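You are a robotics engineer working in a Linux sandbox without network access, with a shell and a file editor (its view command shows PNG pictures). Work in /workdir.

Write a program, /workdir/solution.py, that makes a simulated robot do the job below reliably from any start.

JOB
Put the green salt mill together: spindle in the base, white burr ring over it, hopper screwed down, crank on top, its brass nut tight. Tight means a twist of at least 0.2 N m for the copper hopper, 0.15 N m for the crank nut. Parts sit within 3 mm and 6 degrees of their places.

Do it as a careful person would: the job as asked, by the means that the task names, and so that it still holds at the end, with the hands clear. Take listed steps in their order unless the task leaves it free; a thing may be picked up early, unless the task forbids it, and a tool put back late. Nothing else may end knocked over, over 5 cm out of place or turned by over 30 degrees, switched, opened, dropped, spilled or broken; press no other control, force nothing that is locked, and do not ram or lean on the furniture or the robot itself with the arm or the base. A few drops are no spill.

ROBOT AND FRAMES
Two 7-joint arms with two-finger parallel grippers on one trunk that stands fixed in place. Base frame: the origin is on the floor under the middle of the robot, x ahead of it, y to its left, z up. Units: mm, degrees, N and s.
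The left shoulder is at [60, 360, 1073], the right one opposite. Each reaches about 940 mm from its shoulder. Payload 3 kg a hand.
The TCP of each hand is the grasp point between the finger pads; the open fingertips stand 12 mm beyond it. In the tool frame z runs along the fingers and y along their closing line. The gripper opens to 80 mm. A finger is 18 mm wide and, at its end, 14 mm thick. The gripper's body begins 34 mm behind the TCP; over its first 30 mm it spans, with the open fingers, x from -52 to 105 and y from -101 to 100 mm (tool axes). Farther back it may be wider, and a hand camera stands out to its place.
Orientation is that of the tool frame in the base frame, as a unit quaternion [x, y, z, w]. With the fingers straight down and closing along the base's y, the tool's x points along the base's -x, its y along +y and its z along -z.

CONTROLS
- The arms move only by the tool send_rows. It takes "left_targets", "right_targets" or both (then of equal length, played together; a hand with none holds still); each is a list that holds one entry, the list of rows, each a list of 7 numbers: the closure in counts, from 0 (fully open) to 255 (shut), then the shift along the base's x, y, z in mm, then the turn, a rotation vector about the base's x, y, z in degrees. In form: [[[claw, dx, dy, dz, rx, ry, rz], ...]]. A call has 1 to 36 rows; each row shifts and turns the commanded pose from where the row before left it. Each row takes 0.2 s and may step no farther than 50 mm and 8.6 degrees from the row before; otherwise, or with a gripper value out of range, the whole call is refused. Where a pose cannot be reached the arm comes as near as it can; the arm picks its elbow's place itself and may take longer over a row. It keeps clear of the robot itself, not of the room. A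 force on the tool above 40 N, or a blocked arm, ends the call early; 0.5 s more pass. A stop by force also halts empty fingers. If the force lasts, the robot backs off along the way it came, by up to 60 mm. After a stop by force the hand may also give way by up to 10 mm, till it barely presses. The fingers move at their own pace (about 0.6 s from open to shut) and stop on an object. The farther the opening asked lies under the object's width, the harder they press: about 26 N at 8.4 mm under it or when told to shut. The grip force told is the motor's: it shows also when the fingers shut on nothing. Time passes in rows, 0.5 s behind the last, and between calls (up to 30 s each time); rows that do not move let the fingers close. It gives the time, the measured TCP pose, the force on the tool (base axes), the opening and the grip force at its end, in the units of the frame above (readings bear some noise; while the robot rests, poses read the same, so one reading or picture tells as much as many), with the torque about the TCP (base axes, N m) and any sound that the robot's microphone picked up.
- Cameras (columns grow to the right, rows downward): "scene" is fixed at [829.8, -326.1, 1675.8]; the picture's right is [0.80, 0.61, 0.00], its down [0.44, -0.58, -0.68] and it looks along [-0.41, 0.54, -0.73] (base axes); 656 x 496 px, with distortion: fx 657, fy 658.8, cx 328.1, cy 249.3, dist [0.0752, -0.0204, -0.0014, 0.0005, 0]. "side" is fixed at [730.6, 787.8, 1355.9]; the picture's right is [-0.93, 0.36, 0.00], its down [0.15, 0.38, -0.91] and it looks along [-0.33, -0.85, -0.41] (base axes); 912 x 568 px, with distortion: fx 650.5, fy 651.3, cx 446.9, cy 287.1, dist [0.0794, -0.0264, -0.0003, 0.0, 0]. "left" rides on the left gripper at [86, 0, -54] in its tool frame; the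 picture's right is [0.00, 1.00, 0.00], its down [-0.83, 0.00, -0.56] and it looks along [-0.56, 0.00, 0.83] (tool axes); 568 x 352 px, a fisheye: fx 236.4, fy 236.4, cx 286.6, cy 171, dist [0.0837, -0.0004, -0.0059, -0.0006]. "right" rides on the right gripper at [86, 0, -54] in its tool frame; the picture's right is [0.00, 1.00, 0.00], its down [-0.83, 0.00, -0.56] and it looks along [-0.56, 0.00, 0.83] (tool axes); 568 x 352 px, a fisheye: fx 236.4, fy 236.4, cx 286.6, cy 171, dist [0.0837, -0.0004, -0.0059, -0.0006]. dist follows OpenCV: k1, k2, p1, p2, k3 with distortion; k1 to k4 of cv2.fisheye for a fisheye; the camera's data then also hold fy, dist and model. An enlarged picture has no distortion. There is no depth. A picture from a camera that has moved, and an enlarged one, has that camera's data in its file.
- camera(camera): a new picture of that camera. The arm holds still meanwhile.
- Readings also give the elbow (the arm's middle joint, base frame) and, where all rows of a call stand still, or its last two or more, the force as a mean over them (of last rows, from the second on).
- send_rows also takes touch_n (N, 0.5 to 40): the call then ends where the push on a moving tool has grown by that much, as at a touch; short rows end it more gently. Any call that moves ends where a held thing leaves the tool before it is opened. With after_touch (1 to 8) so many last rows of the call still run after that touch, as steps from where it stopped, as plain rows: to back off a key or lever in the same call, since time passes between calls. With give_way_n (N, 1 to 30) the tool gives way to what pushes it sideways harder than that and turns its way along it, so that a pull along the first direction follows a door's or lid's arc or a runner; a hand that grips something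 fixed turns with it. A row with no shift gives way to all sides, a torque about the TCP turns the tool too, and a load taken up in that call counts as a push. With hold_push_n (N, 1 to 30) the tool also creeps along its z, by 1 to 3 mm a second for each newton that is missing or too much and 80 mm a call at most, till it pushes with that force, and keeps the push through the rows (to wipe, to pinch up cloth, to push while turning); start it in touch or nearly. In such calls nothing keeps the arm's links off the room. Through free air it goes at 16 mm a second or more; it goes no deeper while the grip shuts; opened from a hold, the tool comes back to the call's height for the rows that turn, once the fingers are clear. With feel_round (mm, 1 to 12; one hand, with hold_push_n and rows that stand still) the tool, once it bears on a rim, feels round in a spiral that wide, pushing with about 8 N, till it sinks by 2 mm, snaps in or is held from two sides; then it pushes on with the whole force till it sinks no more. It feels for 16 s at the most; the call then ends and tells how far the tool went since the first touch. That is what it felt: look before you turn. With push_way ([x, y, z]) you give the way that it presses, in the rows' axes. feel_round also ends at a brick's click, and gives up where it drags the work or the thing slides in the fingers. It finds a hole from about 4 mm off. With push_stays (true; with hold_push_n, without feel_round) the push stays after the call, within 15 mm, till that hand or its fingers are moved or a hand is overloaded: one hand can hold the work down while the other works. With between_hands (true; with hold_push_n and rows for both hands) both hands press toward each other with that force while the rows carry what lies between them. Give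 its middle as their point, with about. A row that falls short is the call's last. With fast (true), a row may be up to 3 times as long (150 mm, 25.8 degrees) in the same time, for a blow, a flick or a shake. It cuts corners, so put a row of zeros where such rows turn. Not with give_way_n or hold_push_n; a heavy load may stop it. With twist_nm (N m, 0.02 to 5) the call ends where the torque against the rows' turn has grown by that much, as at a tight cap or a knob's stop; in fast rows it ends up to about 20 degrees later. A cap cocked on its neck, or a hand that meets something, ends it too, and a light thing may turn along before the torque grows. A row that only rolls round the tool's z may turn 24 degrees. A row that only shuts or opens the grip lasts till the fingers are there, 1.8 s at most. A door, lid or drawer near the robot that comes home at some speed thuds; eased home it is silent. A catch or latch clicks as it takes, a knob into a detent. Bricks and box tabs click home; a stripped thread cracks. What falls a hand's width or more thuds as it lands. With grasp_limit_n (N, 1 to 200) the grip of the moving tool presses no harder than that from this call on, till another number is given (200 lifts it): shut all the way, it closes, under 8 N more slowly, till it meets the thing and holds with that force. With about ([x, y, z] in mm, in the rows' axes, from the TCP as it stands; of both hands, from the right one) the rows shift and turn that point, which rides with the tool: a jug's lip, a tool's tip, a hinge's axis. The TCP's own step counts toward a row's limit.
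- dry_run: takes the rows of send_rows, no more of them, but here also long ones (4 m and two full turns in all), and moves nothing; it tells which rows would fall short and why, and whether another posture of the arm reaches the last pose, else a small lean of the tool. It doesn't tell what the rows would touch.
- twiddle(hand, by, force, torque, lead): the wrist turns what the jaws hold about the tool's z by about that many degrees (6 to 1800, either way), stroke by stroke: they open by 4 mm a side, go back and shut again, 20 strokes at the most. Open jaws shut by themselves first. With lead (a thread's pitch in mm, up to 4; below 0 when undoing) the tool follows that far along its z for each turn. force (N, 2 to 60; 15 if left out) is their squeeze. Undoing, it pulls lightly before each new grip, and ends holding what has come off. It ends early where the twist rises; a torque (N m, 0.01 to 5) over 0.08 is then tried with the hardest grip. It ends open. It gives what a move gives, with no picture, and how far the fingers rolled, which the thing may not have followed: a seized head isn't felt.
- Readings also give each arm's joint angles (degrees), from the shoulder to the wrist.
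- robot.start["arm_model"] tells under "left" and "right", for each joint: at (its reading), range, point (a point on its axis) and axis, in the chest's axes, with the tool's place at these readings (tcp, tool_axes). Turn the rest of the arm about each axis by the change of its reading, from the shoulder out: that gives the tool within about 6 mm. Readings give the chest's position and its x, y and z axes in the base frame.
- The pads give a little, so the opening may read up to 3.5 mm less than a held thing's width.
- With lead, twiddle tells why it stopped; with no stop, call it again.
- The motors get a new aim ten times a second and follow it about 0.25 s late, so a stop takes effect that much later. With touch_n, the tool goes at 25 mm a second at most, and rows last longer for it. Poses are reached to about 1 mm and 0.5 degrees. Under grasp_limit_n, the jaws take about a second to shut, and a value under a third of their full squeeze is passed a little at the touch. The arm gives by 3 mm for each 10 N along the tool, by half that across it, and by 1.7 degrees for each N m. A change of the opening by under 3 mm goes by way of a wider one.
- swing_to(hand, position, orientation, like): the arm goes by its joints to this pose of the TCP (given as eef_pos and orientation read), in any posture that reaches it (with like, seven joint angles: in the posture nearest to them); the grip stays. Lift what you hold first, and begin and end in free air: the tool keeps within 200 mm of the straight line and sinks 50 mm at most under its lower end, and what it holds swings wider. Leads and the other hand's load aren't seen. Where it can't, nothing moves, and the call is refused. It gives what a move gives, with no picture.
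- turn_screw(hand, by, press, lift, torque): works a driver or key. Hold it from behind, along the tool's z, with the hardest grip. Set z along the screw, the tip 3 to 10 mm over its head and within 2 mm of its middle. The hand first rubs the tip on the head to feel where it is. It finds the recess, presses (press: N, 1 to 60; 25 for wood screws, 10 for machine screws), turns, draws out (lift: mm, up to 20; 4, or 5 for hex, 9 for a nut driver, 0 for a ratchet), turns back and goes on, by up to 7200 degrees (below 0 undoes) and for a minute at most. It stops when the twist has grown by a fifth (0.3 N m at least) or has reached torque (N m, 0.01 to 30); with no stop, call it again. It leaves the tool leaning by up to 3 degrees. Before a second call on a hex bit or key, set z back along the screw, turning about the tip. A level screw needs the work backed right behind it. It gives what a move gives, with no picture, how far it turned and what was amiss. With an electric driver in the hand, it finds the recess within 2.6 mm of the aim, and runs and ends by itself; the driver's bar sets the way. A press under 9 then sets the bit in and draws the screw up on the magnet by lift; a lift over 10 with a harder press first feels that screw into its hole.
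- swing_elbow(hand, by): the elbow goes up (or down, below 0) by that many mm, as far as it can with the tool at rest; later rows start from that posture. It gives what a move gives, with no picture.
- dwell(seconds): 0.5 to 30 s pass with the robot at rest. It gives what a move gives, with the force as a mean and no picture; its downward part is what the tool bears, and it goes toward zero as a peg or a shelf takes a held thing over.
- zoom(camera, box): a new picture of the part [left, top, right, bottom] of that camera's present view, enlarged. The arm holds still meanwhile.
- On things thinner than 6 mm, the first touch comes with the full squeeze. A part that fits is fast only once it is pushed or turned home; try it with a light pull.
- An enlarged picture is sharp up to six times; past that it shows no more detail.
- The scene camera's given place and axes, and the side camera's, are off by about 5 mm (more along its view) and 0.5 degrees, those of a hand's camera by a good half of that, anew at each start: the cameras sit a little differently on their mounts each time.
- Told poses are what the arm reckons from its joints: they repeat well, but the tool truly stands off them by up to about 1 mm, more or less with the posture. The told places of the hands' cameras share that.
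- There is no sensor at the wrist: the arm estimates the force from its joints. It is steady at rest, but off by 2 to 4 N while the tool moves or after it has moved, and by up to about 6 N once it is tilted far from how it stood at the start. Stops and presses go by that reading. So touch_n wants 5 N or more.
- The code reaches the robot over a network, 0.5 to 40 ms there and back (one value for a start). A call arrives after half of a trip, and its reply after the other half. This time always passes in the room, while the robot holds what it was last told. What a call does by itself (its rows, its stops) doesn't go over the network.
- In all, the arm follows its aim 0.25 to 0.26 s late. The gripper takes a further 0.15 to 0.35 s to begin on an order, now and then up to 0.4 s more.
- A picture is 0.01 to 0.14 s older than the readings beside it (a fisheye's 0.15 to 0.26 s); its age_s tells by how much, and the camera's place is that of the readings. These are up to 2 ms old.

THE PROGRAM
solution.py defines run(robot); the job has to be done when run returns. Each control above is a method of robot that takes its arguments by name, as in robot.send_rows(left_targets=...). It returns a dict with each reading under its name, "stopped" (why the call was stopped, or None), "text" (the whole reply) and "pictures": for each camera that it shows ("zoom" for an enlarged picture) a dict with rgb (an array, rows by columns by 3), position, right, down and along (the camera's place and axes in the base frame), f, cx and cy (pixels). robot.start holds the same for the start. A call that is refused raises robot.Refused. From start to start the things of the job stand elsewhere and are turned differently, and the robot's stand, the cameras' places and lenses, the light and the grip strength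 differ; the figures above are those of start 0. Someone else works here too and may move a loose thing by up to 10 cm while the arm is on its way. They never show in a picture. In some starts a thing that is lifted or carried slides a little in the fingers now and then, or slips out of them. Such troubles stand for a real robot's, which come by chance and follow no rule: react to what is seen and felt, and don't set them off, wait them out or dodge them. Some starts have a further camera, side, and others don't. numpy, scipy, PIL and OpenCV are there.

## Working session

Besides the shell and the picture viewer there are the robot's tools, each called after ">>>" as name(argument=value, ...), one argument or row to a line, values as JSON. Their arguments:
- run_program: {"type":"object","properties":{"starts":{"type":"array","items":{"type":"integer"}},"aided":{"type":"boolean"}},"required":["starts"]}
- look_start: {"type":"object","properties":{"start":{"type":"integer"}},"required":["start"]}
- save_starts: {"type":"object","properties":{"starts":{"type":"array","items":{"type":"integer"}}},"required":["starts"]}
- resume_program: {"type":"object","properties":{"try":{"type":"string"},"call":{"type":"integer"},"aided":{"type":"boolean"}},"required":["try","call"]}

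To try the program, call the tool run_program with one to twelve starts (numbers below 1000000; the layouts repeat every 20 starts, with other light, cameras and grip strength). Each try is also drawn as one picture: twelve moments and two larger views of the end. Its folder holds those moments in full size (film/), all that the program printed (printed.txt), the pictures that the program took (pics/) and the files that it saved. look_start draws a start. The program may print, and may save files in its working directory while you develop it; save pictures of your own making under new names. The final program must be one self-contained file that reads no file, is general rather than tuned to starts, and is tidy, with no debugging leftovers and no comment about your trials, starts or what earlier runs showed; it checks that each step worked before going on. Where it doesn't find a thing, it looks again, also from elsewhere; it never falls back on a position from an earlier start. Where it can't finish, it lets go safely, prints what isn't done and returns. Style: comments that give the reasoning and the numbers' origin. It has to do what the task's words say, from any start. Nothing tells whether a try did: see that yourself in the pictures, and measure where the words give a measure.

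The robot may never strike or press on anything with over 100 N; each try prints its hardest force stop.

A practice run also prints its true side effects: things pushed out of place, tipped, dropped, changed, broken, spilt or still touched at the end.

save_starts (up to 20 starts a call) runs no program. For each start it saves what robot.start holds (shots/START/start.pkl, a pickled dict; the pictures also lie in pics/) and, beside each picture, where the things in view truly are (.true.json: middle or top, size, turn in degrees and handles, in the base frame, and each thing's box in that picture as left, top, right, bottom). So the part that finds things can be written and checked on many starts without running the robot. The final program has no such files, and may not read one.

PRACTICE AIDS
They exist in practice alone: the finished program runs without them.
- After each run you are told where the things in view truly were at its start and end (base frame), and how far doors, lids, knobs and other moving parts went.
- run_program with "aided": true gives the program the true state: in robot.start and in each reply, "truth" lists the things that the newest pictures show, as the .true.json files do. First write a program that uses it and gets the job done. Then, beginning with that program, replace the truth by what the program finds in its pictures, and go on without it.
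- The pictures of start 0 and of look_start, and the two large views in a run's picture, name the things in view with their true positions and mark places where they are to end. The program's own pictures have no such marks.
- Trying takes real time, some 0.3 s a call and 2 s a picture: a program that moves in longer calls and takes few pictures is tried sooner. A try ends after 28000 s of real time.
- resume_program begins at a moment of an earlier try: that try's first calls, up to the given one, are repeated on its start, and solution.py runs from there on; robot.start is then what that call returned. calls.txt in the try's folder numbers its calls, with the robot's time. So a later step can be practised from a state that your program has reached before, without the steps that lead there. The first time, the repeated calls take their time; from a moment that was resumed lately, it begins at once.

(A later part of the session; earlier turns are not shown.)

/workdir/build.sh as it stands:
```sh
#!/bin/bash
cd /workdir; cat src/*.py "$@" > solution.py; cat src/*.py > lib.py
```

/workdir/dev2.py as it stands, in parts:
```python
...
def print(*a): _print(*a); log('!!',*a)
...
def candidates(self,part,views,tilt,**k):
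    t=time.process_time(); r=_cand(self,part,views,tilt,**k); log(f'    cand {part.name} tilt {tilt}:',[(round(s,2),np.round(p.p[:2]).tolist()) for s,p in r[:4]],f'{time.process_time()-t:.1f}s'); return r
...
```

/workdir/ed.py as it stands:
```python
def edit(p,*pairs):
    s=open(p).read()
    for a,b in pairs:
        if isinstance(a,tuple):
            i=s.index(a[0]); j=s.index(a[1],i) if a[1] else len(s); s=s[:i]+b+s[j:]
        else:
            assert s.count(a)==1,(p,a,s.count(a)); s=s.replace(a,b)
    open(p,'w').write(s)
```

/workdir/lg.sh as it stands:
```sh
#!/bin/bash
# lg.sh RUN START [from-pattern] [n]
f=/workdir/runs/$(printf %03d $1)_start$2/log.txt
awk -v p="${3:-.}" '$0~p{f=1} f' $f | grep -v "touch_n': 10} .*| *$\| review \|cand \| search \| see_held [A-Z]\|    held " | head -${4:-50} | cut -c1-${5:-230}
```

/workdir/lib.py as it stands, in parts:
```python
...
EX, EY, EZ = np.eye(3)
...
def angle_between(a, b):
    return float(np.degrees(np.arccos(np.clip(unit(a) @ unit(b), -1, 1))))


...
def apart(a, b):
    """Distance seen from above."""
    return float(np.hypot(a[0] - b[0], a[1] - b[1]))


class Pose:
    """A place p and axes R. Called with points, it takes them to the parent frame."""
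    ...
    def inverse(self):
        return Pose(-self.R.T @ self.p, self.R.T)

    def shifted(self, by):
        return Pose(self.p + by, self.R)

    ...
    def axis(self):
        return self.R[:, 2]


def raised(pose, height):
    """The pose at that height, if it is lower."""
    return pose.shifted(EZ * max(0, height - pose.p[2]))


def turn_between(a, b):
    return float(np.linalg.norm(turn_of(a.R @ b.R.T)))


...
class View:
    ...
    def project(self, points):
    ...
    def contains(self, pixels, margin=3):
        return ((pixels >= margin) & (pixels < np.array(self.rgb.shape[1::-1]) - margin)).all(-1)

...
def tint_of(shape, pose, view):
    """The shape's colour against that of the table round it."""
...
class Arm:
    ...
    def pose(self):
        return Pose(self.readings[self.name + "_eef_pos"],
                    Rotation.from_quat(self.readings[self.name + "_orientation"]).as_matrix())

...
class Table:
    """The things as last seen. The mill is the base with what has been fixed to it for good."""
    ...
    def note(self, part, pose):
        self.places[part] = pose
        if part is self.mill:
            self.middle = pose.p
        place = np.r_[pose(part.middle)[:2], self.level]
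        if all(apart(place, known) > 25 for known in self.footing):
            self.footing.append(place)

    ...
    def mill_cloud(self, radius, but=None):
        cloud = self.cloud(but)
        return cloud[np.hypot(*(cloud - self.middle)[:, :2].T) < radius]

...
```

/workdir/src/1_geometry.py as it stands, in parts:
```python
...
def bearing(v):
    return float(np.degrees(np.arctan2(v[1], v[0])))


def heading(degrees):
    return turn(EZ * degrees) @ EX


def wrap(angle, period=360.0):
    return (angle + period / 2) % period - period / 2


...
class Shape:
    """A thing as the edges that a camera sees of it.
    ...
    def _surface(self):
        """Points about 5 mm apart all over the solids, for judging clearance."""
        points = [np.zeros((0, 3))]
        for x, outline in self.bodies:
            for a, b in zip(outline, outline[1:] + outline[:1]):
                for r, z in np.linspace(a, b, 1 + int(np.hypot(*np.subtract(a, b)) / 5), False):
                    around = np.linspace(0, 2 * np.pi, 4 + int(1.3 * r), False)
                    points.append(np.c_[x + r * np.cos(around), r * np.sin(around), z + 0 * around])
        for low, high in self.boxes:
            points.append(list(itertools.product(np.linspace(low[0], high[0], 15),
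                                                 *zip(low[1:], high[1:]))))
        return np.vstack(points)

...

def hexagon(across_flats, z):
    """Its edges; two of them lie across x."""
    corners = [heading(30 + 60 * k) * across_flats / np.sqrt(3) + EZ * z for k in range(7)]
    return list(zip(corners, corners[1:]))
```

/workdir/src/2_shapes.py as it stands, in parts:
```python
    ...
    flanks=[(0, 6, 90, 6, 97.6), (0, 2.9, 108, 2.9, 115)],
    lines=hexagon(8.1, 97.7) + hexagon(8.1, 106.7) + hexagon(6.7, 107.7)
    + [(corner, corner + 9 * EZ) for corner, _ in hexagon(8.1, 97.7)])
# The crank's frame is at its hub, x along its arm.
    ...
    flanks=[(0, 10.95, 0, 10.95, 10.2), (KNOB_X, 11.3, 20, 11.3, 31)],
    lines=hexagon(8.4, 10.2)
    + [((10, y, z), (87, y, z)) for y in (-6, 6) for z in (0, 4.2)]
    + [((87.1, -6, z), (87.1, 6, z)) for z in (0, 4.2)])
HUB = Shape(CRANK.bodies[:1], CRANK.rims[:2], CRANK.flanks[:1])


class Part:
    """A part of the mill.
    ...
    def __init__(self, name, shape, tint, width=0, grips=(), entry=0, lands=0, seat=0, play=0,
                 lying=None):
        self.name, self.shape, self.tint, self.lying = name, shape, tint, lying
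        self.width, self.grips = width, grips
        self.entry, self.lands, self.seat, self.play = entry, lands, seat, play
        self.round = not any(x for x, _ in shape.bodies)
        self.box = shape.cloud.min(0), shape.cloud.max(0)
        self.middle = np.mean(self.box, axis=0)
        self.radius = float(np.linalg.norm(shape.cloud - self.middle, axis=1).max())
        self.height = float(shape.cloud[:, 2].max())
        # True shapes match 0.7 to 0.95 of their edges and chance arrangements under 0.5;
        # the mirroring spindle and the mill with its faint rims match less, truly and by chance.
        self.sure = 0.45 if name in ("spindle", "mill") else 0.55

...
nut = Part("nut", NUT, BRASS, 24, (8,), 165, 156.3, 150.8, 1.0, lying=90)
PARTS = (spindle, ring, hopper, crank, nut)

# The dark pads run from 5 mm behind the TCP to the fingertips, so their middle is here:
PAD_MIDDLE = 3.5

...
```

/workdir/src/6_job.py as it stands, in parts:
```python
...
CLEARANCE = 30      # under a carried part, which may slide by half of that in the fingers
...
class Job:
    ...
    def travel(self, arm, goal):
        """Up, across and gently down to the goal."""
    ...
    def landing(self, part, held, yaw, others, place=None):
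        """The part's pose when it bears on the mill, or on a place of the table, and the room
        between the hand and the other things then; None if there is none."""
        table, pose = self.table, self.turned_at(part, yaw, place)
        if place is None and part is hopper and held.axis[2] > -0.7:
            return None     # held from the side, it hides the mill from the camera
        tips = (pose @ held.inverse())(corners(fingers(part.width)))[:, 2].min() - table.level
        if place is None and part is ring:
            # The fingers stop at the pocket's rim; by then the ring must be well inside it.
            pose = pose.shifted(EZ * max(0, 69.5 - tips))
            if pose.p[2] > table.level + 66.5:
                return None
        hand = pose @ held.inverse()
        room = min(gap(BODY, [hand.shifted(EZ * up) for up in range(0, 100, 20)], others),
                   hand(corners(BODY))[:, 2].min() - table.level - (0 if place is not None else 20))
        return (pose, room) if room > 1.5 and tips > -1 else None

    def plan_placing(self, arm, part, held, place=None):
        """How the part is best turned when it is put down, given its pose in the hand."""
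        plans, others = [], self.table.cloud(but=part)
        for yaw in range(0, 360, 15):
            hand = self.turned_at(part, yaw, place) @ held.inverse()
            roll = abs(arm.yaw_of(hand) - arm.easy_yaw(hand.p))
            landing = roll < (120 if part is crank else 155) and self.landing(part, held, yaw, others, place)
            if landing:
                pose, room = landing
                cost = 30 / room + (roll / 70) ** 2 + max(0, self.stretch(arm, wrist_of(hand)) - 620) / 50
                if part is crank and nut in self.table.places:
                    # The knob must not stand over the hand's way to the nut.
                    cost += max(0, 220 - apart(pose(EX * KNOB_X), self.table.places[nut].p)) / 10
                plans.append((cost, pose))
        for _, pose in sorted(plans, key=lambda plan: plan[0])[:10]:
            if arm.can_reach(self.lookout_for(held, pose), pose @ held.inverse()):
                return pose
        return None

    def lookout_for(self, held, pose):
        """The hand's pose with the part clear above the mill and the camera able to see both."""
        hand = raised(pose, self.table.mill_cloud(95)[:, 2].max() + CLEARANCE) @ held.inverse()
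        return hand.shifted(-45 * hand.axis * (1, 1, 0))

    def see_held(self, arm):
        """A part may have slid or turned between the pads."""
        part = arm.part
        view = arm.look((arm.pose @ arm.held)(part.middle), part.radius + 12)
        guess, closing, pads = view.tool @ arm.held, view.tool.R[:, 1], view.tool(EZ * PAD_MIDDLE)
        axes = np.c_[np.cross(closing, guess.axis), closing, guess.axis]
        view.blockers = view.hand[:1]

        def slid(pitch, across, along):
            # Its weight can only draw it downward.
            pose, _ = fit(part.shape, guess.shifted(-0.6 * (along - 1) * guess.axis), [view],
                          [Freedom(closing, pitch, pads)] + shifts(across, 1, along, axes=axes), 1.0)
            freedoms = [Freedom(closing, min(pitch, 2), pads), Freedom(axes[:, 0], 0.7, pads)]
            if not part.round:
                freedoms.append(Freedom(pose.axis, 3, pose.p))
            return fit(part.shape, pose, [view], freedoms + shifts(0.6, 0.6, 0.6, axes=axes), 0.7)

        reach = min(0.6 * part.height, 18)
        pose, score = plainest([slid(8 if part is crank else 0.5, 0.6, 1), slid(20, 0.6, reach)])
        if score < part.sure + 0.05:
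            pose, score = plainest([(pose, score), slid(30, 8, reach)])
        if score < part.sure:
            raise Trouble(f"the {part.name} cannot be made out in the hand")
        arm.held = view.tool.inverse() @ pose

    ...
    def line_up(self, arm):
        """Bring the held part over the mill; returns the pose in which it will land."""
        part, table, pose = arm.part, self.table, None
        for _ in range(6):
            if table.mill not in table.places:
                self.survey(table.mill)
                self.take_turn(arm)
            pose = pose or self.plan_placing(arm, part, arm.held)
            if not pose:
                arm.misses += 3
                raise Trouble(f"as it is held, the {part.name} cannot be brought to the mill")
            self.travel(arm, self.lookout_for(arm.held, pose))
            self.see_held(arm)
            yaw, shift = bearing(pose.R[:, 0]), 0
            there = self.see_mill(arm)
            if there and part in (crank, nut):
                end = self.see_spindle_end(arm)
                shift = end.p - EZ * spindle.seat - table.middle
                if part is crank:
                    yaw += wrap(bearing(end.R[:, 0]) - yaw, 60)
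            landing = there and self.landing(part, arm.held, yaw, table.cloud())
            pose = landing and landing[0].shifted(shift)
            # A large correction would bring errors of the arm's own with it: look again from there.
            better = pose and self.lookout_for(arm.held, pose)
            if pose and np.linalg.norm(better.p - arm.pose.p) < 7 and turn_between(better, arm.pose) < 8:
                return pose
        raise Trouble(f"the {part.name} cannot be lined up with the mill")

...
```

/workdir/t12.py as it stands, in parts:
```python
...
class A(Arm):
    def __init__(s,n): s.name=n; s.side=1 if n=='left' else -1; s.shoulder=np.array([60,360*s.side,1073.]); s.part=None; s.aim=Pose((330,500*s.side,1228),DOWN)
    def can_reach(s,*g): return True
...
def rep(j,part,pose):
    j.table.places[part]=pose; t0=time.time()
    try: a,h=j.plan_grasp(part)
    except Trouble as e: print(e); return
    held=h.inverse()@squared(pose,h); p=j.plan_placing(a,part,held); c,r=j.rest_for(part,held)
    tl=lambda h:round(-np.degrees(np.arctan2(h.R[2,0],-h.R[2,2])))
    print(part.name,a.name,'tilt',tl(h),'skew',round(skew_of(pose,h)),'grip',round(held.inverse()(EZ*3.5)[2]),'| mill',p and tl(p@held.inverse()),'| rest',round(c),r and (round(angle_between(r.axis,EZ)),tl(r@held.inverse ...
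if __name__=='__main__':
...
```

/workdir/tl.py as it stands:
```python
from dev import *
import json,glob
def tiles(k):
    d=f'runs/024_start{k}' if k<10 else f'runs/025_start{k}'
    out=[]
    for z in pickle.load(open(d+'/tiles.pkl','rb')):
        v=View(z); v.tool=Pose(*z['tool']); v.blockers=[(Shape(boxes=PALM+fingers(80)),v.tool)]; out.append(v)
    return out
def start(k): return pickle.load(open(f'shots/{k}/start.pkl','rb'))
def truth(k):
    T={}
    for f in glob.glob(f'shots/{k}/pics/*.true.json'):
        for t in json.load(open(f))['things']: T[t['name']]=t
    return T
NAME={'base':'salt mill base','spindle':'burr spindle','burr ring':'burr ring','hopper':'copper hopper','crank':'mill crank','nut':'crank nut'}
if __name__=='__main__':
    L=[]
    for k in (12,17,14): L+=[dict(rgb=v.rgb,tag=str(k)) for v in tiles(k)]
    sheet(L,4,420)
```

View /workdir/v/a.png

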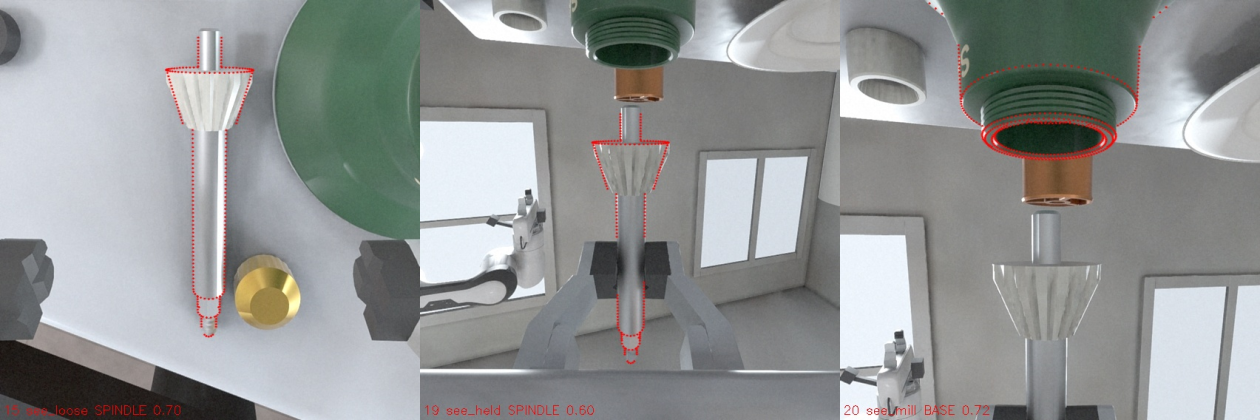

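```bash
cd /workdir; python3 - <<'E'
from ed import edit
edit('src/6_job.py',
('''        if place is None and part is hopper and held.axis[2] > -0.7:
            return None     # held from the side, it hides the mill from the camera
''','''        if place is None and not self.lookout_for(held, pose):
            return None
        if place is None and part is hopper and held.axis[0] > 0.7:
            return None     # right under the camera, it would hide the mill
'''),
("if arm.can_reach(self.lookout_for(held, pose), pose @ held.inverse()):","""hand = pose @ held.inverse()
            if arm.can_reach(raised(hand, hand.p[2] + 100) if place else self.lookout_for(held, pose), hand):"""),
(('''        """The hand's pose with the part clear''','''    def see_held'''),'''        """The hand's pose with the part clear above the mill and the camera able to see both.

        The picture reaches 40 degrees up and down; a tilted hand backs off to keep the mill in it.
        """
        table = self.table
        hand = raised(pose, table.mill_cloud(95)[:, 2].max() + CLEARANCE) @ held.inverse()
        for distance in range(45, 230, 15):
            lookout = hand.shifted(-distance * hand.axis * (1, 1, 0))
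            camera = lookout @ self.arms[0].told_mount
            if angle_between(camera.axis, table.middle + EZ * 0.7 * table.mill.height - camera.p) < 36:
                return lookout
        return None

'''),
('''            better = pose and self.lookout_for(arm.held, pose)
            if pose and np.linalg.norm(better.p - arm.pose.p) < 7 and turn_between(better, arm.pose) < 8:''',
'''            better = pose and self.lookout_for(arm.held, pose)
            if better and np.linalg.norm(better.p - arm.pose.p) < 7 and turn_between(better, arm.pose) < 8:'''),
("for distance in range(45, 230, 15):","for distance in range(45, 230, 4):"),
("            self.travel(arm, self.lookout_for(arm.held, pose))\n","            self.travel(arm, self.lookout_for(arm.held, pose))\n"))
edit('t12.py',("s.part=None;","s.part=None; s.told_mount=Pose((86,0,-54),np.array([[0,1,0],[-.83,0,-.56],[-.56,0,.83]]).T);"),
("'| rest'","p and round(apart(j.lookout_for(held,p).p,(p@held.inverse()).p)),'| rest'"))
E
./build.sh dev2.py; python3 t12.py
```

```text
spindle left tilt -30 skew 0 grip 44 | mill None None | rest 25 (96, -30) 1.2s
spindle left tilt 0 skew 0 grip 86 | mill 0 0 | rest 50 (0, 0) 1.3s
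spindle left tilt 0 skew 0 grip 86 | mill -96 45 | rest 25 (96, 0) 1.2s
burr ring left tilt -42 skew 0 grip 20 | mill -42 30 | rest 0 (0, -42) 0.9s
burr ring left tilt 20 skew 0 grip 20 | mill -70 42 | rest 13 (13, -57) 0.2s
burr ring left tilt 20 skew 0 grip 2 | mill None None | rest 38 (103, -57) 1.3s
hopper left tilt 0 skew 0 grip 61 | mill 0 0 | rest 0 (0, 0) 0.3s
hopper left tilt -30 skew 0 grip 61 | mill 60 154 | rest 9 (9, 51) 0.2s
hopper left tilt 30 skew 0 grip 13 | mill None None | rest 25 (90, -60) 1.1s
crank left tilt 0 skew 0 grip 10 | mill 0 0 | rest 0 (0, 0) 0.1s
nut left tilt 0 skew 0 grip 10 | mill 0 0 | rest 0 (0, 0) 0.4s
nut left tilt -30 skew 0 grip 8 | mill 60 39 | rest 25 (90, -30) 0.2s
nut left tilt -42 skew 0 grip 3 | mill None None | rest 49 (114, 24) 0.9s
```

>>> run_program(
  starts=[2,17,5,6],
  aided=true,
)

```text
start 2: the program ran to its end; ended at 353 s after 205 calls; force stops 0; side effects: sm spindle is still touched; picture: runs/038_start2/film.png
truly, at the start (base frame, mm): salt mill base middle [488.0, 90.0, 953.0], turned -97.0 degrees; burr spindle middle [434.0, 160.0, 928.0], turned -85.0 degrees; burr ring middle [546.0, -53.0, 929.0], turned 55.0 degrees; mill crank middle [426.0, 271.0, 937.0], turned 86.0 degrees; copper hopper middle [457.0, -93.0, 955.0], turned -55.0 degrees; crank nut middle [569.0, 316.0, 926.0], turned -123.0 degrees; spindle block middle [507.0, 230.0, 928.0], turned -96.0 degrees; cooling rack middle [755.0, 440.0, 927.0], turned -90.0 degrees; dinner plate middle [745.0, 80.0, 930.0], turned -90.0 degrees
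truly, at the end (base frame, mm): salt mill base middle [488.0, 90.0, 953.0], turned -97.0 degrees; burr spindle middle [488.0, 232.0, 1036.0], turned 36.0 degrees; burr ring middle [548.0, -59.0, 929.0], turned 57.0 degrees; mill crank middle [426.0, 271.0, 937.0], turned 86.0 degrees; copper hopper middle [457.0, -93.0, 955.0], turned -55.0 degrees; crank nut middle [569.0, 316.0, 926.0], turned -123.0 degrees; spindle block middle [509.0, 232.0, 928.0], turned -96.0 degrees; end drawer middle [575.0, 128.0, 770.0], slid to 0.0 (shut 0.0, open 400.0); dinner plate middle [745.0, 80.0, 930.0], turned -90.0 degrees; cooling rack middle [755.0, 440.0, 927.0], turned -90.0 degrees
truly, parts that move: end drawer slides from 0 (shut) to 400 (open) mm: 0 at the start, 0 to 0 on the way, 0 at the end
spindle: as it is held, the spindle cannot be brought to the mill
spindle: no hand gets at the spindle
spindle: as it is held, the spindle cannot be brought to the mill
spindle: there is no place to put the spindle down
spindle: there is no place to put the spindle down
Gave up: the spindle could not be mounted. Not done: spindle, burr ring, hopper, crank, nut
While withdrawing: there is no place to put the spindle down

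start 17: the program ran to its end; ended at 745 s after 426 calls; force stops 0; side effects: none; picture: runs/038_start17/film.png
truly, at the start (base frame, mm): salt mill base middle [507.0, 100.0, 953.0], turned -90.0 degrees; burr spindle middle [445.0, 160.0, 928.0], turned -70.0 degrees; burr ring middle [437.0, 5.0, 929.0], turned 86.0 degrees; mill crank middle [443.0, 291.0, 937.0], turned 126.0 degrees; copper hopper middle [549.0, -33.0, 955.0], turned -34.0 degrees; crank nut middle [416.0, 125.0, 926.0], turned 70.0 degrees; spindle block middle [549.0, 226.0, 928.0], turned -89.0 degrees; cooling rack middle [755.0, 440.0, 927.0], turned -90.0 degrees; dinner plate middle [745.0, 80.0, 930.0], turned -90.0 degrees; kitchen roll middle [945.0, -35.0, 1033.0], turned -90.0 degrees
truly, at the end (base frame, mm): salt mill base middle [507.0, 101.0, 953.0], turned -107.0 degrees; burr spindle middle [507.0, 100.0, 1018.0], turned -28.0 degrees; burr ring middle [507.0, 101.0, 985.0], turned 135.0 degrees; mill crank middle [488.0, 235.0, 937.0], turned 118.0 degrees; copper hopper middle [507.0, 101.0, 1015.0], turned -112.0 degrees; crank nut middle [416.0, 125.0, 926.0], turned 70.0 degrees
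truly, parts that move: end drawer slides from 0 (shut) to 400 (open) mm: 0 at the start, 0 to 0 on the way, 0 at the end
spindle: row 2 steps farther than a row can; nothing moved
spindle: row 2 steps farther than a row can; nothing moved
spindle: row 2 steps farther than a row can; nothing moved
spindle: the spindle is no longer there
crank: the right arm was stopped: stopped in row 11 (right hand): the held thing left the tool; the commanded pose is now the measured one
crank: the right arm was stopped: stopped in row 1 (right hand): the held thing left the tool; the commanded pose is now the measured one
crank: the hand met something beside the crank
crank: the hand met something beside the crank
crank: the hand met something beside the crank
crank: the hand met something beside the crank
crank: the hand met something beside the crank
crank: the hand met something beside the crank
Gave up: the crank could not be mounted. Not done: crank, nut

start 5: the program ran to its end; ended at 1140 s after 392 calls; force stops 0; side effects: none; picture: runs/038_start5/film.png
truly, at the start (base frame, mm): salt mill base middle [511.0, -8.0, 953.0], turned -102.0 degrees; burr spindle middle [482.0, 93.0, 976.0], turned -17.0 degrees; burr ring middle [393.0, -15.0, 929.0], turned 74.0 degrees; mill crank middle [424.0, 236.0, 937.0], turned -128.0 degrees; copper hopper middle [486.0, -130.0, 955.0], turned -98.0 degrees; crank nut middle [562.0, 243.0, 926.0], turned 72.0 degrees; spindle block middle [547.0, 125.0, 928.0], turned -90.0 degrees; cooling rack middle [755.0, 340.0, 927.0], turned -90.0 degrees; dinner plate middle [745.0, -20.0, 930.0], turned -90.0 degrees
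truly, at the end (base frame, mm): salt mill base middle [511.0, -8.0, 953.0], turned -116.0 degrees; burr spindle middle [511.0, -9.0, 1019.0], turned -42.0 degrees; burr ring middle [511.0, -8.0, 985.0], turned 66.0 degrees; mill crank middle [509.0, -50.0, 1077.0], turned -93.0 degrees; copper hopper middle [511.0, -8.0, 1015.0], turned -175.0 degrees; crank nut middle [511.0, -9.0, 1077.0], turned -70.0 degrees
truly, parts that move: end drawer slides from 0 (shut) to 400 (open) mm: 0 at the start, 0 to 0 on the way, 0 at the end; linen drawer slides from 0 (shut) to 400 (open) mm: 0 at the start, 0 to 0 on the way, 0 at the end
hopper: the hopper is no longer there
nut: the nut stays -0.6 mm above its seat
The mill is together.

start 6: the program ran to its end; ended at 760 s after 309 calls; force stops 0; side effects: none; picture: runs/038_start6/film.png
truly, at the start (base frame, mm): salt mill base middle [422.0, 50.0, 953.0], turned -42.0 degrees; burr spindle middle [530.0, 202.0, 976.0], turned 27.0 degrees; burr ring middle [555.0, -190.0, 929.0], turned 56.0 degrees; mill crank middle [438.0, 178.0, 937.0], turned -20.0 degrees; copper hopper middle [489.0, -102.0, 955.0], turned 25.0 degrees; crank nut middle [463.0, -180.0, 926.0], turned -124.0 degrees; spindle block middle [547.0, 125.0, 928.0], turned -90.0 degrees; cooling rack middle [755.0, 340.0, 927.0], turned -90.0 degrees; dinner plate middle [745.0, -20.0, 930.0], turned -90.0 degrees; kitchen roll middle [945.0, -135.0, 1033.0], turned -90.0 degrees
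truly, at the end (base frame, mm): salt mill base middle [422.0, 50.0, 953.0], turned -53.0 degrees; burr spindle middle [422.0, 51.0, 1019.0], turned -141.0 degrees; burr ring middle [421.0, 51.0, 985.0], turned -132.0 degrees; mill crank middle [410.0, 90.0, 1077.0], turned 107.0 degrees; copper hopper middle [422.0, 50.0, 1015.0], turned -47.0 degrees; crank nut middle [422.0, 51.0, 1077.0], turned 10.0 degrees
truly, parts that move: end drawer slides from 0 (shut) to 400 (open) mm: 0 at the start, 0 to 0 on the way, 0 at the end; linen drawer slides from 0 (shut) to 400 (open) mm: 0 at the start, 0 to 0 on the way, 0 at the end
The mill is together.
```

```bash
cd /workdir
./lg.sh 38 2 "mount spindle" 70 200
```

```text
[14.8 cpu 4] mount spindle
[14.8 cpu 4] pick spindle
[14.8 cpu 4] go_to_lookout
[17.4 cpu 24] plan_grasp spindle
    -> left [442.7, 171.9, 933.2] yaw 56 tilt -30
[47.2 cpu 26] plan_grasp spindle
    -> left [442.5, 171.9, 933.2] yaw 56 tilt -30
    fit#10 see_loose SPINDLE [465.9, 207.2, 933.4] ax[-33.9, -55.4] side yaw55.9 s=0.54 moved [0.1, 0.4, 0.3]
    [71.2] left send_rows {'touch_n': 7} -> [442.3, 173.1, 933.0] yaw 56 tilt 30 w=27.8 gf=0.0 F=[0.4, -0.1, 3.0] Tz=0.03 | 
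    [72.9] left send_rows {'grasp_limit_n': 200} -> [442.6, 172.8, 934.3] yaw 56 tilt 30 w=11.5 gf=39.7 F=[-0.3, -0.7, 5.4] Tz=0.01 | 
[74.1 cpu 28] insert left
!! spindle: as it is held, the spindle cannot be brought to the mill
[74.1 cpu 28] recover
[79.2 cpu 28] put_down left
    truth [('spindle', [586.0, 212.0, 1045.0], -126.0, 96)]
    truth [('spindle', [560.0, -12.0, 1040.0], -141.0, 97)]
    [97.7] left send_rows {'touch_n': 6} -> [533.8, -5.2, 938.2] yaw -15 tilt 30 w=11.3 gf=39.7 F=[-0.4, -2.3, 4.6] Tz=-0.17 | stopped in row 9 (left hand): the force on the tool changed by as much as
[99.0 cpu 28] pick spindle
[99.0 cpu 28] plan_grasp spindle
!! spindle: no hand gets at the spindle
[99.0 cpu 29] recover
[103.6 cpu 29] pick spindle
[103.6 cpu 29] go_to_lookout
    truth [('spindle', [521.0, -2.0, 928.0], -139.0, 96), ('ring', [546.0, -56.0, 929.0], 56.0, 0)]
[107.2 cpu 37] plan_grasp spindle
    -> left [515.1, -1.3, 933.2] yaw -15 tilt -30
[127.6 cpu 40] plan_grasp spindle
    -> left [514.3, -0.9, 933.2] yaw -15 tilt -30
    fit#17 see_loose SPINDLE [576.8, -17.1, 932.9] ax[-73.7, 15.1] side yaw-15.2 s=0.64 moved [0.8, 0.3, -0.2]
    [163.6] left send_rows {'touch_n': 7} -> [515.3, -0.3, 932.8] yaw -15 tilt 30 w=27.8 gf=0.0 F=[-1.0, -2.2, 5.2] Tz=-0.19 | 
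    [165.1] left send_rows {'grasp_limit_n': 200} -> [515.3, -0.4, 932.9] yaw -15 tilt 30 w=11.5 gf=40.1 F=[-1.2, -2.5, 2.8] Tz=-0.32 | 
[166.3 cpu 42] insert left
!! spindle: as it is held, the spindle cannot be brought to the mill
[166.3 cpu 42] recover
[171.4 cpu 42] put_down left
    truth [('spindle', [542.0, 172.0, 1044.0], 172.0, 91)]
    truth [('spindle', [518.0, -41.0, 1043.0], -162.0, 87)]
    truth [('spindle', [522.0, 201.0, 1043.0], -133.0, 87)]
    truth [('spindle', [456.0, -21.0, 1043.0], 151.0, 87)]
    truth [('spindle', [394.0, 178.0, 1043.0], 106.0, 87)]
    truth [('spindle', [509.0, -12.0, 1042.0], 8.0, 83)]
    truth [('spindle', [445.0, -9.0, 1042.0], -141.0, 83)]
    truth [('spindle', [488.0, 232.0, 1042.0], 9.0, 83)]
!! spindle: there is no place to put the spindle down
[217.9 cpu 43] recover
[217.9 cpu 43] put_down left
    truth [('spindle', [542.0, 172.0, 1042.0], -140.0, 83)]
    truth [('spindle', [517.0, -41.0, 1042.0], -140.0, 83)]
    [237.2] left send_rows {'touch_n': 6} -> [518.1, 4.8, 946.1] yaw -90 tilt 30 w=11.3 gf=39.5 F=[-0.6, -1.6, 0.1] Tz=0.08 | stopped in row 4 (left hand): the force on the tool changed by as much as 
    truth [('spindle', [522.0, 202.0, 1042.0], -116.0, 84), ('ring', [548.0, -59.0, 929.0], 57.0, 0)]
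    truth [('spindle', [455.0, -20.0, 1042.0], -178.0, 80)]
    truth [('spindle', [393.0, 179.0, 1042.0], 137.0, 80)]
    truth [('spindle', [508.0, -13.0, 1041.0], 17.0, 80)]
    truth [('spindle', [446.0, -8.0, 1040.0], -127.0, 78)]
    truth [('spindle', [488.0, 232.0, 1039.0], 35.0, 74)]
    [286.6] left send_rows {'touch_n': 6} -> [465.3, 192.9, 947.6] yaw 60 tilt 30 w=11.3 gf=39.8 F=[0.0, 1.0, 2.6] Tz=0.08 | stopped in row 3 (left hand): the force on the tool changed by as much as w
!! spindle: there is no place to put the spindle down
[286.6 cpu 43] recover
!! Gave up: the spindle could not be mounted. Not done: spindle, burr ring, hopper, crank, nut
[291.8 cpu 43] put_down left
    truth [('spindle', [541.0, 173.0, 1041.0], 118.0, 107), ('block', [509.0, 232.0, 928.0], -96.0, 0)]
    truth [('spindle', [517.0, -40.0, 1041.0], 118.0, 107)]
    [311.0] left send_rows {'touch_n': 6} -> [517.4, 4.2, 945.4] yaw -90 tilt 30 w=11.3 gf=40.3 F=[-0.5, -0.2, 4.1] Tz=0.01 | stopped in row 4 (left hand): the force on the tool changed by as much as 
    truth [('spindle', [522.0, 202.0, 1041.0], -136.0, 88)]
    truth [('spindle', [456.0, -20.0, 1041.0], 152.0, 87)]
    truth [('spindle', [394.0, 179.0, 1040.0], 106.0, 87)]
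    truth [('spindle', [507.0, -13.0, 1039.0], 3.0, 83)]
    truth [('spindle', [446.0, -6.0, 1037.0], -120.0, 73)]
    truth [('spindle', [488.0, 232.0, 1036.0], 36.0, 69)]
!! While withdrawing: there is no place to put the spindle down
```

```bash
cd /workdir; ./lg.sh 38 17 "mount spindle" 24 200; echo ......; ./lg.sh 38 17 "mount crank" 50 220
```

```text
[15.5 cpu 4] mount spindle
[15.5 cpu 4] pick spindle
[15.5 cpu 4] go_to_lookout
[17.9 cpu 24] plan_grasp spindle
    -> left [434.0, 156.4, 933.7] yaw -159 tilt -42
[46.4 cpu 26] plan_grasp spindle
    -> left [435.3, 156.0, 933.7] yaw -159 tilt -42
    fit#12 see_loose SPINDLE [498.3, 180.7, 933.2] ax[-67.8, -21.2] side yaw21.3 s=0.68 moved [-0.3, -0.0, -0.3]
    [64.2] left send_rows {'touch_n': 7} -> [435.7, 156.4, 933.9] yaw -159 tilt 42 w=27.4 gf=0.1 F=[-0.5, 1.3, -0.2] Tz=0.22 | 
    [65.7] left send_rows {'grasp_limit_n': 200} -> [435.7, 156.4, 934.0] yaw -159 tilt 42 w=11.4 gf=29.9 F=[-0.5, 1.1, 0.4] Tz=0.22 | 
[66.8 cpu 28] insert left
!! spindle: row 2 steps farther than a row can; nothing moved
[73.4 cpu 28] recover
[73.4 cpu 28] insert left
!! spindle: row 2 steps farther than a row can; nothing moved
[73.4 cpu 28] recover
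[73.4 cpu 28] insert left
!! spindle: row 2 steps farther than a row can; nothing moved
[73.4 cpu 28] recover
[73.4 cpu 28] put_down left
    truth [('spindle', [392.0, 180.0, 1062.0], -76.0, 96)]
    truth [('spindle', [375.0, 52.0, 1062.0], -76.0, 96)]
    [90.2] left send_rows {'touch_n': 6} -> [415.9, 63.7, 942.3] yaw -165 tilt 42 w=11.4 gf=30.0 F=[-4.5, -1.0, 1.6] Tz=0.07 | stopped in row 7 (left hand): the force on the tool changed by as much as
[91.5 cpu 28] pick spindle
......
[474.7 cpu 54] mount crank
[474.7 cpu 54] pick crank
[474.7 cpu 54] plan_grasp crank
    -> right [467.8, 258.2, 930.8] yaw 126 tilt -0
[487.6 cpu 55] plan_grasp crank
    -> right [467.9, 258.5, 931.9] yaw 126 tilt -0
    fit#60 see_loose CRANK [467.3, 258.3, 917.3] ax[0.0, 0.0] up yaw126.1 s=0.90 moved [-0.6, -0.3, -1.0]
    [503.4] right send_rows {'touch_n': 7} -> [466.9, 258.6, 930.7] yaw 126 tilt 0 w=38.4 gf=0.0 F=[1.4, -1.6, -1.3] Tz=0.13 | 
    [504.7] right send_rows {'grasp_limit_n': 200} -> [466.9, 258.5, 930.7] yaw 126 tilt 0 w=22.0 gf=30.4 F=[1.4, -2.4, 0.2] Tz=0.09 | 
[505.8 cpu 55] insert right
    [508.4] right send_rows {} -> [467.4, 258.3, 987.8] yaw 126 tilt 0 w=0.0 gf=21.6 F=[-0.7, -0.9, -1.1] Tz=0.11 | stopped in row 11 (right hand): the held thing left the tool; the commanded pose is now the measured one
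!! crank: the right arm was stopped: stopped in row 11 (right hand): the held thing left the tool; the commanded pose is now the measured one
[508.4 cpu 55] recover
[512.4 cpu 55] pick crank
[512.4 cpu 55] plan_grasp crank
    -> right [467.8, 258.1, 931.9] yaw 126 tilt -0
    truth [('crank', [449.0, 278.0, 937.0], 131.0, 0)]
[516.1 cpu 56] plan_grasp crank
    -> right [471.2, 253.8, 931.9] yaw 131 tilt -0
    fit#63 see_loose CRANK [475.8, 247.3, 917.3] ax[0.0, 0.0] up yaw130.7 s=0.90 moved [4.7, -6.5, -1.0]
    [534.3] right send_rows {'touch_n': 7} -> [475.5, 247.4, 929.9] yaw 131 tilt 0 w=37.6 gf=0.1 F=[0.7, -0.6, 0.6] Tz=0.07 | 
    [535.9] right send_rows {'grasp_limit_n': 200} -> [475.5, 247.4, 929.8] yaw 131 tilt 0 w=22.0 gf=29.5 F=[0.7, -0.4, 0.2] Tz=0.14 | 
[537.0 cpu 56] insert right
    [544.7] right send_rows {} -> [475.8, 247.1, 1119.6] yaw 131 tilt 0 w=0.0 gf=23.5 F=[0.0, -2.0, -0.2] Tz=0.06 | heard: thud
    [545.4] right send_rows {} -> [475.7, 247.1, 1119.9] yaw 131 tilt 0 w=0.0 gf=23.6 F=[1.0, -1.9, -0.6] Tz=0.05 | stopped in row 1 (right hand): the held thing left the tool; the commanded pose is now the measured one
!! crank: the right arm was stopped: stopped in row 1 (right hand): the held thing left the tool; the commanded pose is now the measured one
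[545.4 cpu 56] recover
[548.1 cpu 56] pick crank
[548.1 cpu 56] plan_grasp crank
    -> right [476.1, 247.0, 931.9] yaw 131 tilt -0
    truth [('crank', [488.0, 235.0, 937.0], 118.0, 0)]
[551.8 cpu 60] plan_grasp crank
    -> left [507.8, 198.7, 931.9] yaw -62 tilt -0
[566.8 cpu 62] plan_grasp crank
    -> left [507.4, 198.8, 931.9] yaw -62 tilt -0
    fit#69 see_loose CRANK [507.5, 198.3, 917.6] ax[0.0, 0.0] up yaw117.7 s=0.90 moved [0.1, -0.4, -0.7]
    [592.6] left send_rows {'touch_n': 7} -> [507.6, 198.3, 950.3] yaw -62 tilt 0 w=38.0 gf=0.0 F=[0.4, 0.8, 1.6] Tz=-0.07 | stopped in row 8 (left hand): the force on the tool changed by as much as was asked; the comman
!! crank: the hand met something beside the crank
[592.6 cpu 62] recover
[596.0 cpu 62] pick crank
[596.0 cpu 62] plan_grasp crank
    -> left [507.5, 198.3, 931.2] yaw -62 tilt -0
[599.6 cpu 64] plan_grasp crank
    -> left [507.3, 198.6, 931.9] yaw -62 tilt -0
    fit#73 see_loose CRANK [507.7, 198.3, 917.7] ax[0.0, 0.0] up yaw117.7 s=0.91 moved [0.3, -0.3, -0.6]
    [615.9] left send_rows {'touch_n': 7} -> [507.8, 198.3, 950.4] yaw -62 tilt 0 w=38.4 gf=0.0 F=[-0.5, 1.2, 1.7] Tz=-0.01 | stopped in row 8 (left hand): the force on the tool changed by as much as was asked; the comma
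!! crank: the hand met something beside the crank
[615.9 cpu 64] recover
[619.0 cpu 64] pick crank
[619.0 cpu 64] plan_grasp crank
```

```bash
cd /workdir; ./lg.sh 38 5 "block_crank" 60 420 | grep -v "truth"; echo .....; ./lg.sh 38 6 "block_crank" 30 420 | grep -v truth
```

```text
[504.8 cpu 46] block_crank right
[516.7 cpu 46] screw_down left nut
    [595.5] left twiddle {'hand': 'left', 'by': 1080, 'force': 15, 'torque': 0.25, 'lead': 1.0} -> [510.5, -8.5, 1083.9] yaw -225 tilt 1 w=36.5 gf=0.0 F=[0.4, 0.1, 0.3] Tz=-0.16 | fingers rolled: 1040.0 / strokes: 7
    fit#81 see_rider NUT [510.7, -9.5, 1071.3] ax[0.0, 0.0] up yaw0.0 s=0.78 moved [0.2, -1.4, -2.7]
    [668.7] left twiddle {'hand': 'left', 'by': 1080, 'force': 15, 'torque': 0.25, 'lead': 1.0} -> [510.8, -9.3, 1081.7] yaw -226 tilt 1 w=36.5 gf=0.0 F=[0.0, 0.4, 2.3] Tz=0.11 | fingers rolled: 900.0 / strokes: 6
    fit#82 see_rider NUT [510.9, -9.4, 1068.7] ax[0.0, 0.0] up yaw0.0 s=0.75 moved [0.4, -1.3, -5.3]
    [714.6] left twiddle {'hand': 'left', 'by': 1080, 'force': 15, 'torque': 0.25, 'lead': 1.0} -> [511.1, -9.2, 1082.4] yaw -145 tilt 0 w=36.9 gf=0.0 F=[-0.4, -0.1, 1.7] Tz=0.01 | fingers rolled: 261.0 / strokes: 4 / stopped: it turns too hard, or the strokes slip, at about 0.22 N m
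    fit#83 see_rider NUT [511.0, -9.5, 1068.4] ax[0.0, 0.0] up yaw0.0 s=0.77 moved [0.6, -1.4, -5.6]
    [780.0] left twiddle {'hand': 'left', 'by': 1080, 'force': 15, 'torque': 0.25, 'lead': 1.0} -> [510.9, -8.1, 1082.7] yaw -224 tilt 1 w=36.1 gf=0.1 F=[0.2, -0.9, 1.9] Tz=0.07 | fingers rolled: 800.0 / strokes: 5
    fit#84 see_rider NUT [510.3, -9.4, 1068.4] ax[0.0, 0.0] up yaw0.0 s=0.78 moved [-0.1, -1.2, -5.6]
    [855.9] left twiddle {'hand': 'left', 'by': 1080, 'force': 15, 'torque': 0.25, 'lead': 1.0} -> [510.9, -9.0, 1081.7] yaw -224 tilt 0 w=36.5 gf=0.1 F=[-0.7, 0.7, 1.8] Tz=0.04 | fingers rolled: 900.0 / strokes: 6
    fit#85 see_rider NUT [510.6, -9.6, 1068.1] ax[0.0, 0.0] up yaw0.0 s=0.74 moved [0.1, -1.4, -5.9]
    [929.5] left twiddle {'hand': 'left', 'by': 1080, 'force': 15, 'torque': 0.25, 'lead': 1.0} -> [511.0, -8.5, 1083.3] yaw -224 tilt 0 w=37.6 gf=0.0 F=[-0.4, -0.4, 1.0] Tz=0.1 | fingers rolled: 900.0 / strokes: 6
    fit#86 see_rider NUT [510.6, -9.6, 1068.3] ax[0.0, 0.0] up yaw0.0 s=0.77 moved [0.2, -1.4, -5.6]
!! nut: the nut stays -0.6 mm above its seat
[930.9 cpu 47] recover
    fit#87 see_mill MILL [511.1, -8.4, 918.3] ax[0.0, 0.0] up yaw0.0 s=0.76 moved [0.6, -0.3, 0.1]
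    fit#88 see_rider NUT [510.8, -9.5, 1068.3] ax[0.0, 0.0] up yaw0.0 s=0.87 moved [-0.3, -1.1, -5.8]
    fit#89 see_crank CRANK [511.3, -8.7, 1059.4] ax[-0.3, -4.0] up yaw-94.9 s=0.68 moved [0.0, -0.0, 0.0]
    fit#90 see_crank CRANK [511.6, -9.4, 1058.7] ax[-0.0, -0.5] up yaw-94.6 s=0.71 moved [0.3, -0.7, -0.7]
[945.5 cpu 49] block_crank right
[957.6 cpu 49] screw_down left nut
    [1040.5] left twiddle {'hand': 'left', 'by': 1080, 'force': 15, 'torque': 0.25, 'lead': 1.0} -> [511.9, -8.6, 1082.5] yaw -224 tilt 1 w=37.6 gf=0.0 F=[0.7, -0.3, 1.6] Tz=-0.01 | fingers rolled: 910.0 / strokes: 6
    fit#91 see_rider NUT [510.6, -9.3, 1068.2] ax[0.0, 0.0] up yaw0.0 s=0.78 moved [-0.5, -0.9, -5.8]
    [1093.7] left twiddle {'hand': 'left', 'by': 1080, 'force': 15, 'torque': 0.25, 'lead': 1.0} -> [511.6, -8.8, 1082.1] yaw -131 tilt 0 w=37.2 gf=0.1 F=[-0.3, 1.0, 1.0] Tz=-0.11 | fingers rolled: 442.0 / strokes: 5 / stopped: the twist at the wrist rose to the torque asked for
    fit#92 see_rider NUT [510.7, -9.7, 1067.9] ax[0.0, 0.0] up yaw0.0 s=0.69 moved [-0.4, -1.3, -6.2]
    [1102.0] left send_rows {'grasp_limit_n': 200} -> [512.0, -8.5, 1082.0] yaw 36 tilt 0 w=22.8 gf=29.9 F=[0.3, -0.1, 1.2] Tz=0.03 | 
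  PUSH [3.5, 2.4, 3.8, 3.0, 4.8, 1.7, 2.7, 4.9, 1.7, 2.3, 5.3, 1.4]
[1129.9 cpu 49] check_seat nut
    fit#93 see_mill MILL [511.2, -8.2, 918.3] ax[0.0, 0.0] up yaw0.0 s=0.78 moved [0.1, 0.2, -0.0]
    fit#94 see_rider NUT [510.9, -9.3, 1068.4] ax[0.0, 0.0] up yaw0.0 s=0.86 moved [-0.4, -1.1, -5.7]
!! The mill is together.
.....
[496.3 cpu 48] block_crank left
[507.8 cpu 48] screw_down right nut
    [580.7] right twiddle {'hand': 'right', 'by': 1080, 'force': 15, 'torque': 0.25, 'lead': 1.0} -> [419.2, 51.1, 1084.6] yaw -52 tilt 0 w=37.1 gf=0.1 F=[0.2, 0.2, -0.5] Tz=-0.14 | fingers rolled: 1050.0 / strokes: 7
    fit#78 see_rider NUT [420.4, 51.0, 1071.1] ax[0.0, 0.0] up yaw0.0 s=0.83 moved [-1.4, 0.2, -1.9]
    [649.4] right twiddle {'hand': 'right', 'by': 1080, 'force': 15, 'torque': 0.25, 'lead': 1.0} -> [421.8, 50.7, 1082.9] yaw -42 tilt 1 w=36.2 gf=0.1 F=[0.7, 0.0, -0.3] Tz=0.04 | fingers rolled: 890.0 / strokes: 6
    fit#79 see_rider NUT [420.9, 51.6, 1068.8] ax[0.0, 0.0] up yaw0.0 s=0.87 moved [-1.0, 0.8, -4.2]
    [716.4] right twiddle {'hand': 'right', 'by': 1080, 'force': 15, 'torque': 0.25, 'lead': 1.0} -> [420.8, 50.2, 1082.3] yaw 81 tilt 1 w=36.8 gf=0.2 F=[1.6, 1.5, 0.0] Tz=0.05 | fingers rolled: 594.0 / strokes: 6 / stopped: the twist at the wrist rose to the torque asked for
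    fit#80 see_rider NUT [421.6, 51.7, 1067.6] ax[0.0, 0.0] up yaw0.0 s=0.77 moved [-0.3, 0.9, -5.4]
    [723.8] right send_rows {'grasp_limit_n': 200} -> [420.7, 49.9, 1082.1] yaw 214 tilt 0 w=23.0 gf=41.9 F=[0.3, 1.4, 0.1] Tz=0.0 | 
  PUSH [3.1, 3.7, 4.6, 4.9, 2.4, 2.7, 5.6, 3.3, 2.7, 5.0, 3.1, 1.7]
[750.9 cpu 48] check_seat nut
    fit#81 see_mill MILL [422.7, 50.1, 917.3] ax[0.0, 0.0] up yaw0.0 s=0.67 moved [0.8, -0.7, 0.1]
    fit#82 see_rider NUT [422.1, 51.1, 1067.8] ax[0.0, 0.0] up yaw0.0 s=0.86 moved [-0.6, 1.0, -5.3]
!! The mill is together.
```

```bash
cd /workdir; python3 - <<'E'
from ed import edit
edit('src/1_geometry.py',
('''            points.append(list(itertools.product(np.linspace(low[0], high[0], 15),
                                                 *zip(low[1:], high[1:]))))
''','''            ticks = [np.linspace(a, b, 2 + int((b - a) / 6)) for a, b in zip(low, high)]
            points.append(np.reshape(np.meshgrid(*ticks), (3, -1)).T)
'''),
(('''def hexagon(''',None),'''def polygon(sides, across_flats, z):
    """Its edges; two of them lie across x."""
    radius = across_flats / 2 / np.cos(np.pi / sides)
    corners = [heading(360 / sides * (k + 0.5)) * radius + EZ * z for k in range(sides + 1)]
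    return list(zip(corners, corners[1:]))


def prism(sides, across_flats, low, high):
    foot = polygon(sides, across_flats, low)
    return foot + polygon(sides, across_flats, high) + [(a, a + EZ * (high - low)) for a, _ in foot]


'''))
edit('src/2_shapes.py',
('''    lines=hexagon(8.1, 97.7) + hexagon(8.1, 106.7) + hexagon(6.7, 107.7)
    + [(corner, corner + 9 * EZ) for corner, _ in hexagon(8.1, 97.7)])''','''    lines=prism(6, 8.1, 97.7, 106.7) + polygon(6, 6.7, 107.7))'''),
("lines=hexagon(8.4, 10.2)","lines=polygon(6, 8.4, 10.2)"),
('''CRANK.flanks[:1])
''','''CRANK.flanks[:1])
BLOCK = Shape(boxes=[((-27.7, -27.7, 0), (27.7, 27.7, 19.8))], rims=[(0, 4.5, 20)],
              lines=prism(4, 56, 0, 20))
'''),
("self.round = not any(x for x, _ in shape.bodies)","self.round = not shape.boxes"),
("PARTS = (spindle, ring, hopper, crank, nut)\n",'''PARTS = (spindle, ring, hopper, crank, nut)
# No part of the mill, but it stands among them and the fingers must keep clear of it.
block = Part("wooden block", BLOCK, (0.3, -0.4))
'''))
E
tail -20 src/1_geometry.py | head -3; ./build.sh dev2.py; cat > t13.py <<'E'
from tl import *
import time
L=[]
for k in range(20):
    T=truth(k); t=Table(); c=T[NAME['base']]['centre']; t.note(t.mill,Pose((c[0],c[1],918))); V=tiles(k)
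    for v in V: v.hand=v.blockers
    b=T.get('spindle block'); t0=time.time(); r=t.candidates(block,V,0)
    v=max(V,key=lambda v:v.contains(v.project(r[0][1].p),20)) if r else None
    print(k,b and b['centre'],b and b['yaw'],[(round(s,2),np.round(p.p[:2]).tolist(),round(wrap(bearing(p.R[:,0]),90))) for s,p in r[:3]],r and np.round(tint_of(BLOCK,r[0][1],v),2),f'{time.time()-t0:.1f}s')
E
python3 t13.py
```

```text
                tangents.append(along[1])
        points, tangents = np.vstack(points), np.vstack(tangents)
        seen = ~self.hides(points, own_eye)
0 [597.0, 275.0, 928.0] -90.0 [(0.72, [594.0, 274.0], 1)] [ 0.24 -0.29] 5.0s
1 [597.0, 175.0, 928.0] -90.0 [(0.78, [598.0, 176.0], 0), (0.47, [635.0, -92.0], -34), (0.47, [1023.0, 99.0], 11)] [ 0.24 -0.34] 4.7s
2 [507.0, 230.0, 928.0] -96.0 [(0.71, [506.0, 228.0], -6)] [ 0.22 -0.33] 4.6s
3 [697.0, 75.0, 928.0] -90.0 [(0.81, [699.0, 74.0], 0), (0.5, [713.0, 74.0], 0), (0.48, [680.0, -210.0], -30)] [ 0.23 -0.35] 4.2s
4 [647.0, 75.0, 928.0] -90.0 [(0.68, [646.0, 75.0], 0)] [ 0.22 -0.31] 4.5s
5 [547.0, 125.0, 928.0] -90.0 [(0.6, [548.0, 125.0], 0)] [ 0.22 -0.29] 3.9s
6 [547.0, 125.0, 928.0] -90.0 [(0.8, [545.0, 124.0], 0)] [ 0.24 -0.35] 4.6s
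7 [597.0, 175.0, 928.0] -90.0 [(0.74, [594.0, 173.0], 0), (0.48, [607.0, -68.0], -21), (0.46, [585.0, -59.0], -22)] [ 0.23 -0.33] 4.3s
8 [597.0, 275.0, 928.0] -90.0 [(0.85, [593.0, 276.0], 0), (0.48, [578.0, 275.0], 0)] [ 0.26 -0.39] 4.5s
9 [597.0, 125.0, 928.0] -90.0 [(0.78, [597.0, 125.0], 0), (0.52, [599.0, -147.0], -28), (0.46, [642.0, -163.0], -19)] [ 0.24 -0.32] 4.1s
10 [597.0, 275.0, 928.0] -90.0 [(0.75, [599.0, 274.0], 0), (0.51, [574.0, -15.0], -43), (0.46, [588.0, 274.0], 0)] [ 0.23 -0.35] 4.7s
11 [597.0, 125.0, 928.0] -90.0 [(0.77, [596.0, 123.0], 1), (0.49, [596.0, -133.0], -29), (0.46, [627.0, -145.0], -21)] [ 0.23 -0.37] 4.5s
12 [597.0, 225.0, 928.0] -90.0 [(0.76, [597.0, 224.0], 0)] [ 0.24 -0.35] 4.6s
13 [497.0, 225.0, 928.0] -90.0 [(0.77, [496.0, 226.0], 1)] [ 0.24 -0.36] 4.9s
14 [687.0, 55.0, 928.0] -135.0 [(0.69, [683.0, 54.0], 45), (0.48, [591.0, 137.0], 25), (0.46, [556.0, 119.0], 36)] [ 0.24 -0.37] 4.5s
15 [597.0, 125.0, 928.0] -90.0 [(0.75, [595.0, 124.0], 1), (0.46, [307.0, 314.0], -11)] [ 0.23 -0.37] 4.1s
16 [547.0, 225.0, 928.0] -90.0 [(0.74, [549.0, 224.0], 0)] [ 0.23 -0.31] 4.6s
17 [549.0, 226.0, 928.0] -89.0 [(0.72, [547.0, 226.0], 2)] [ 0.24 -0.32] 4.5s
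18 [597.0, 175.0, 928.0] -90.0 [(0.81, [595.0, 172.0], 1)] [ 0.24 -0.34] 4.5s
19 [547.0, 125.0, 928.0] -90.0 [(0.66, [545.0, 124.0], 1), (0.46, [291.0, 296.0], -8), (0.46, [536.0, -154.0], -32)] [ 0.23 -0.36] 4.7s
```

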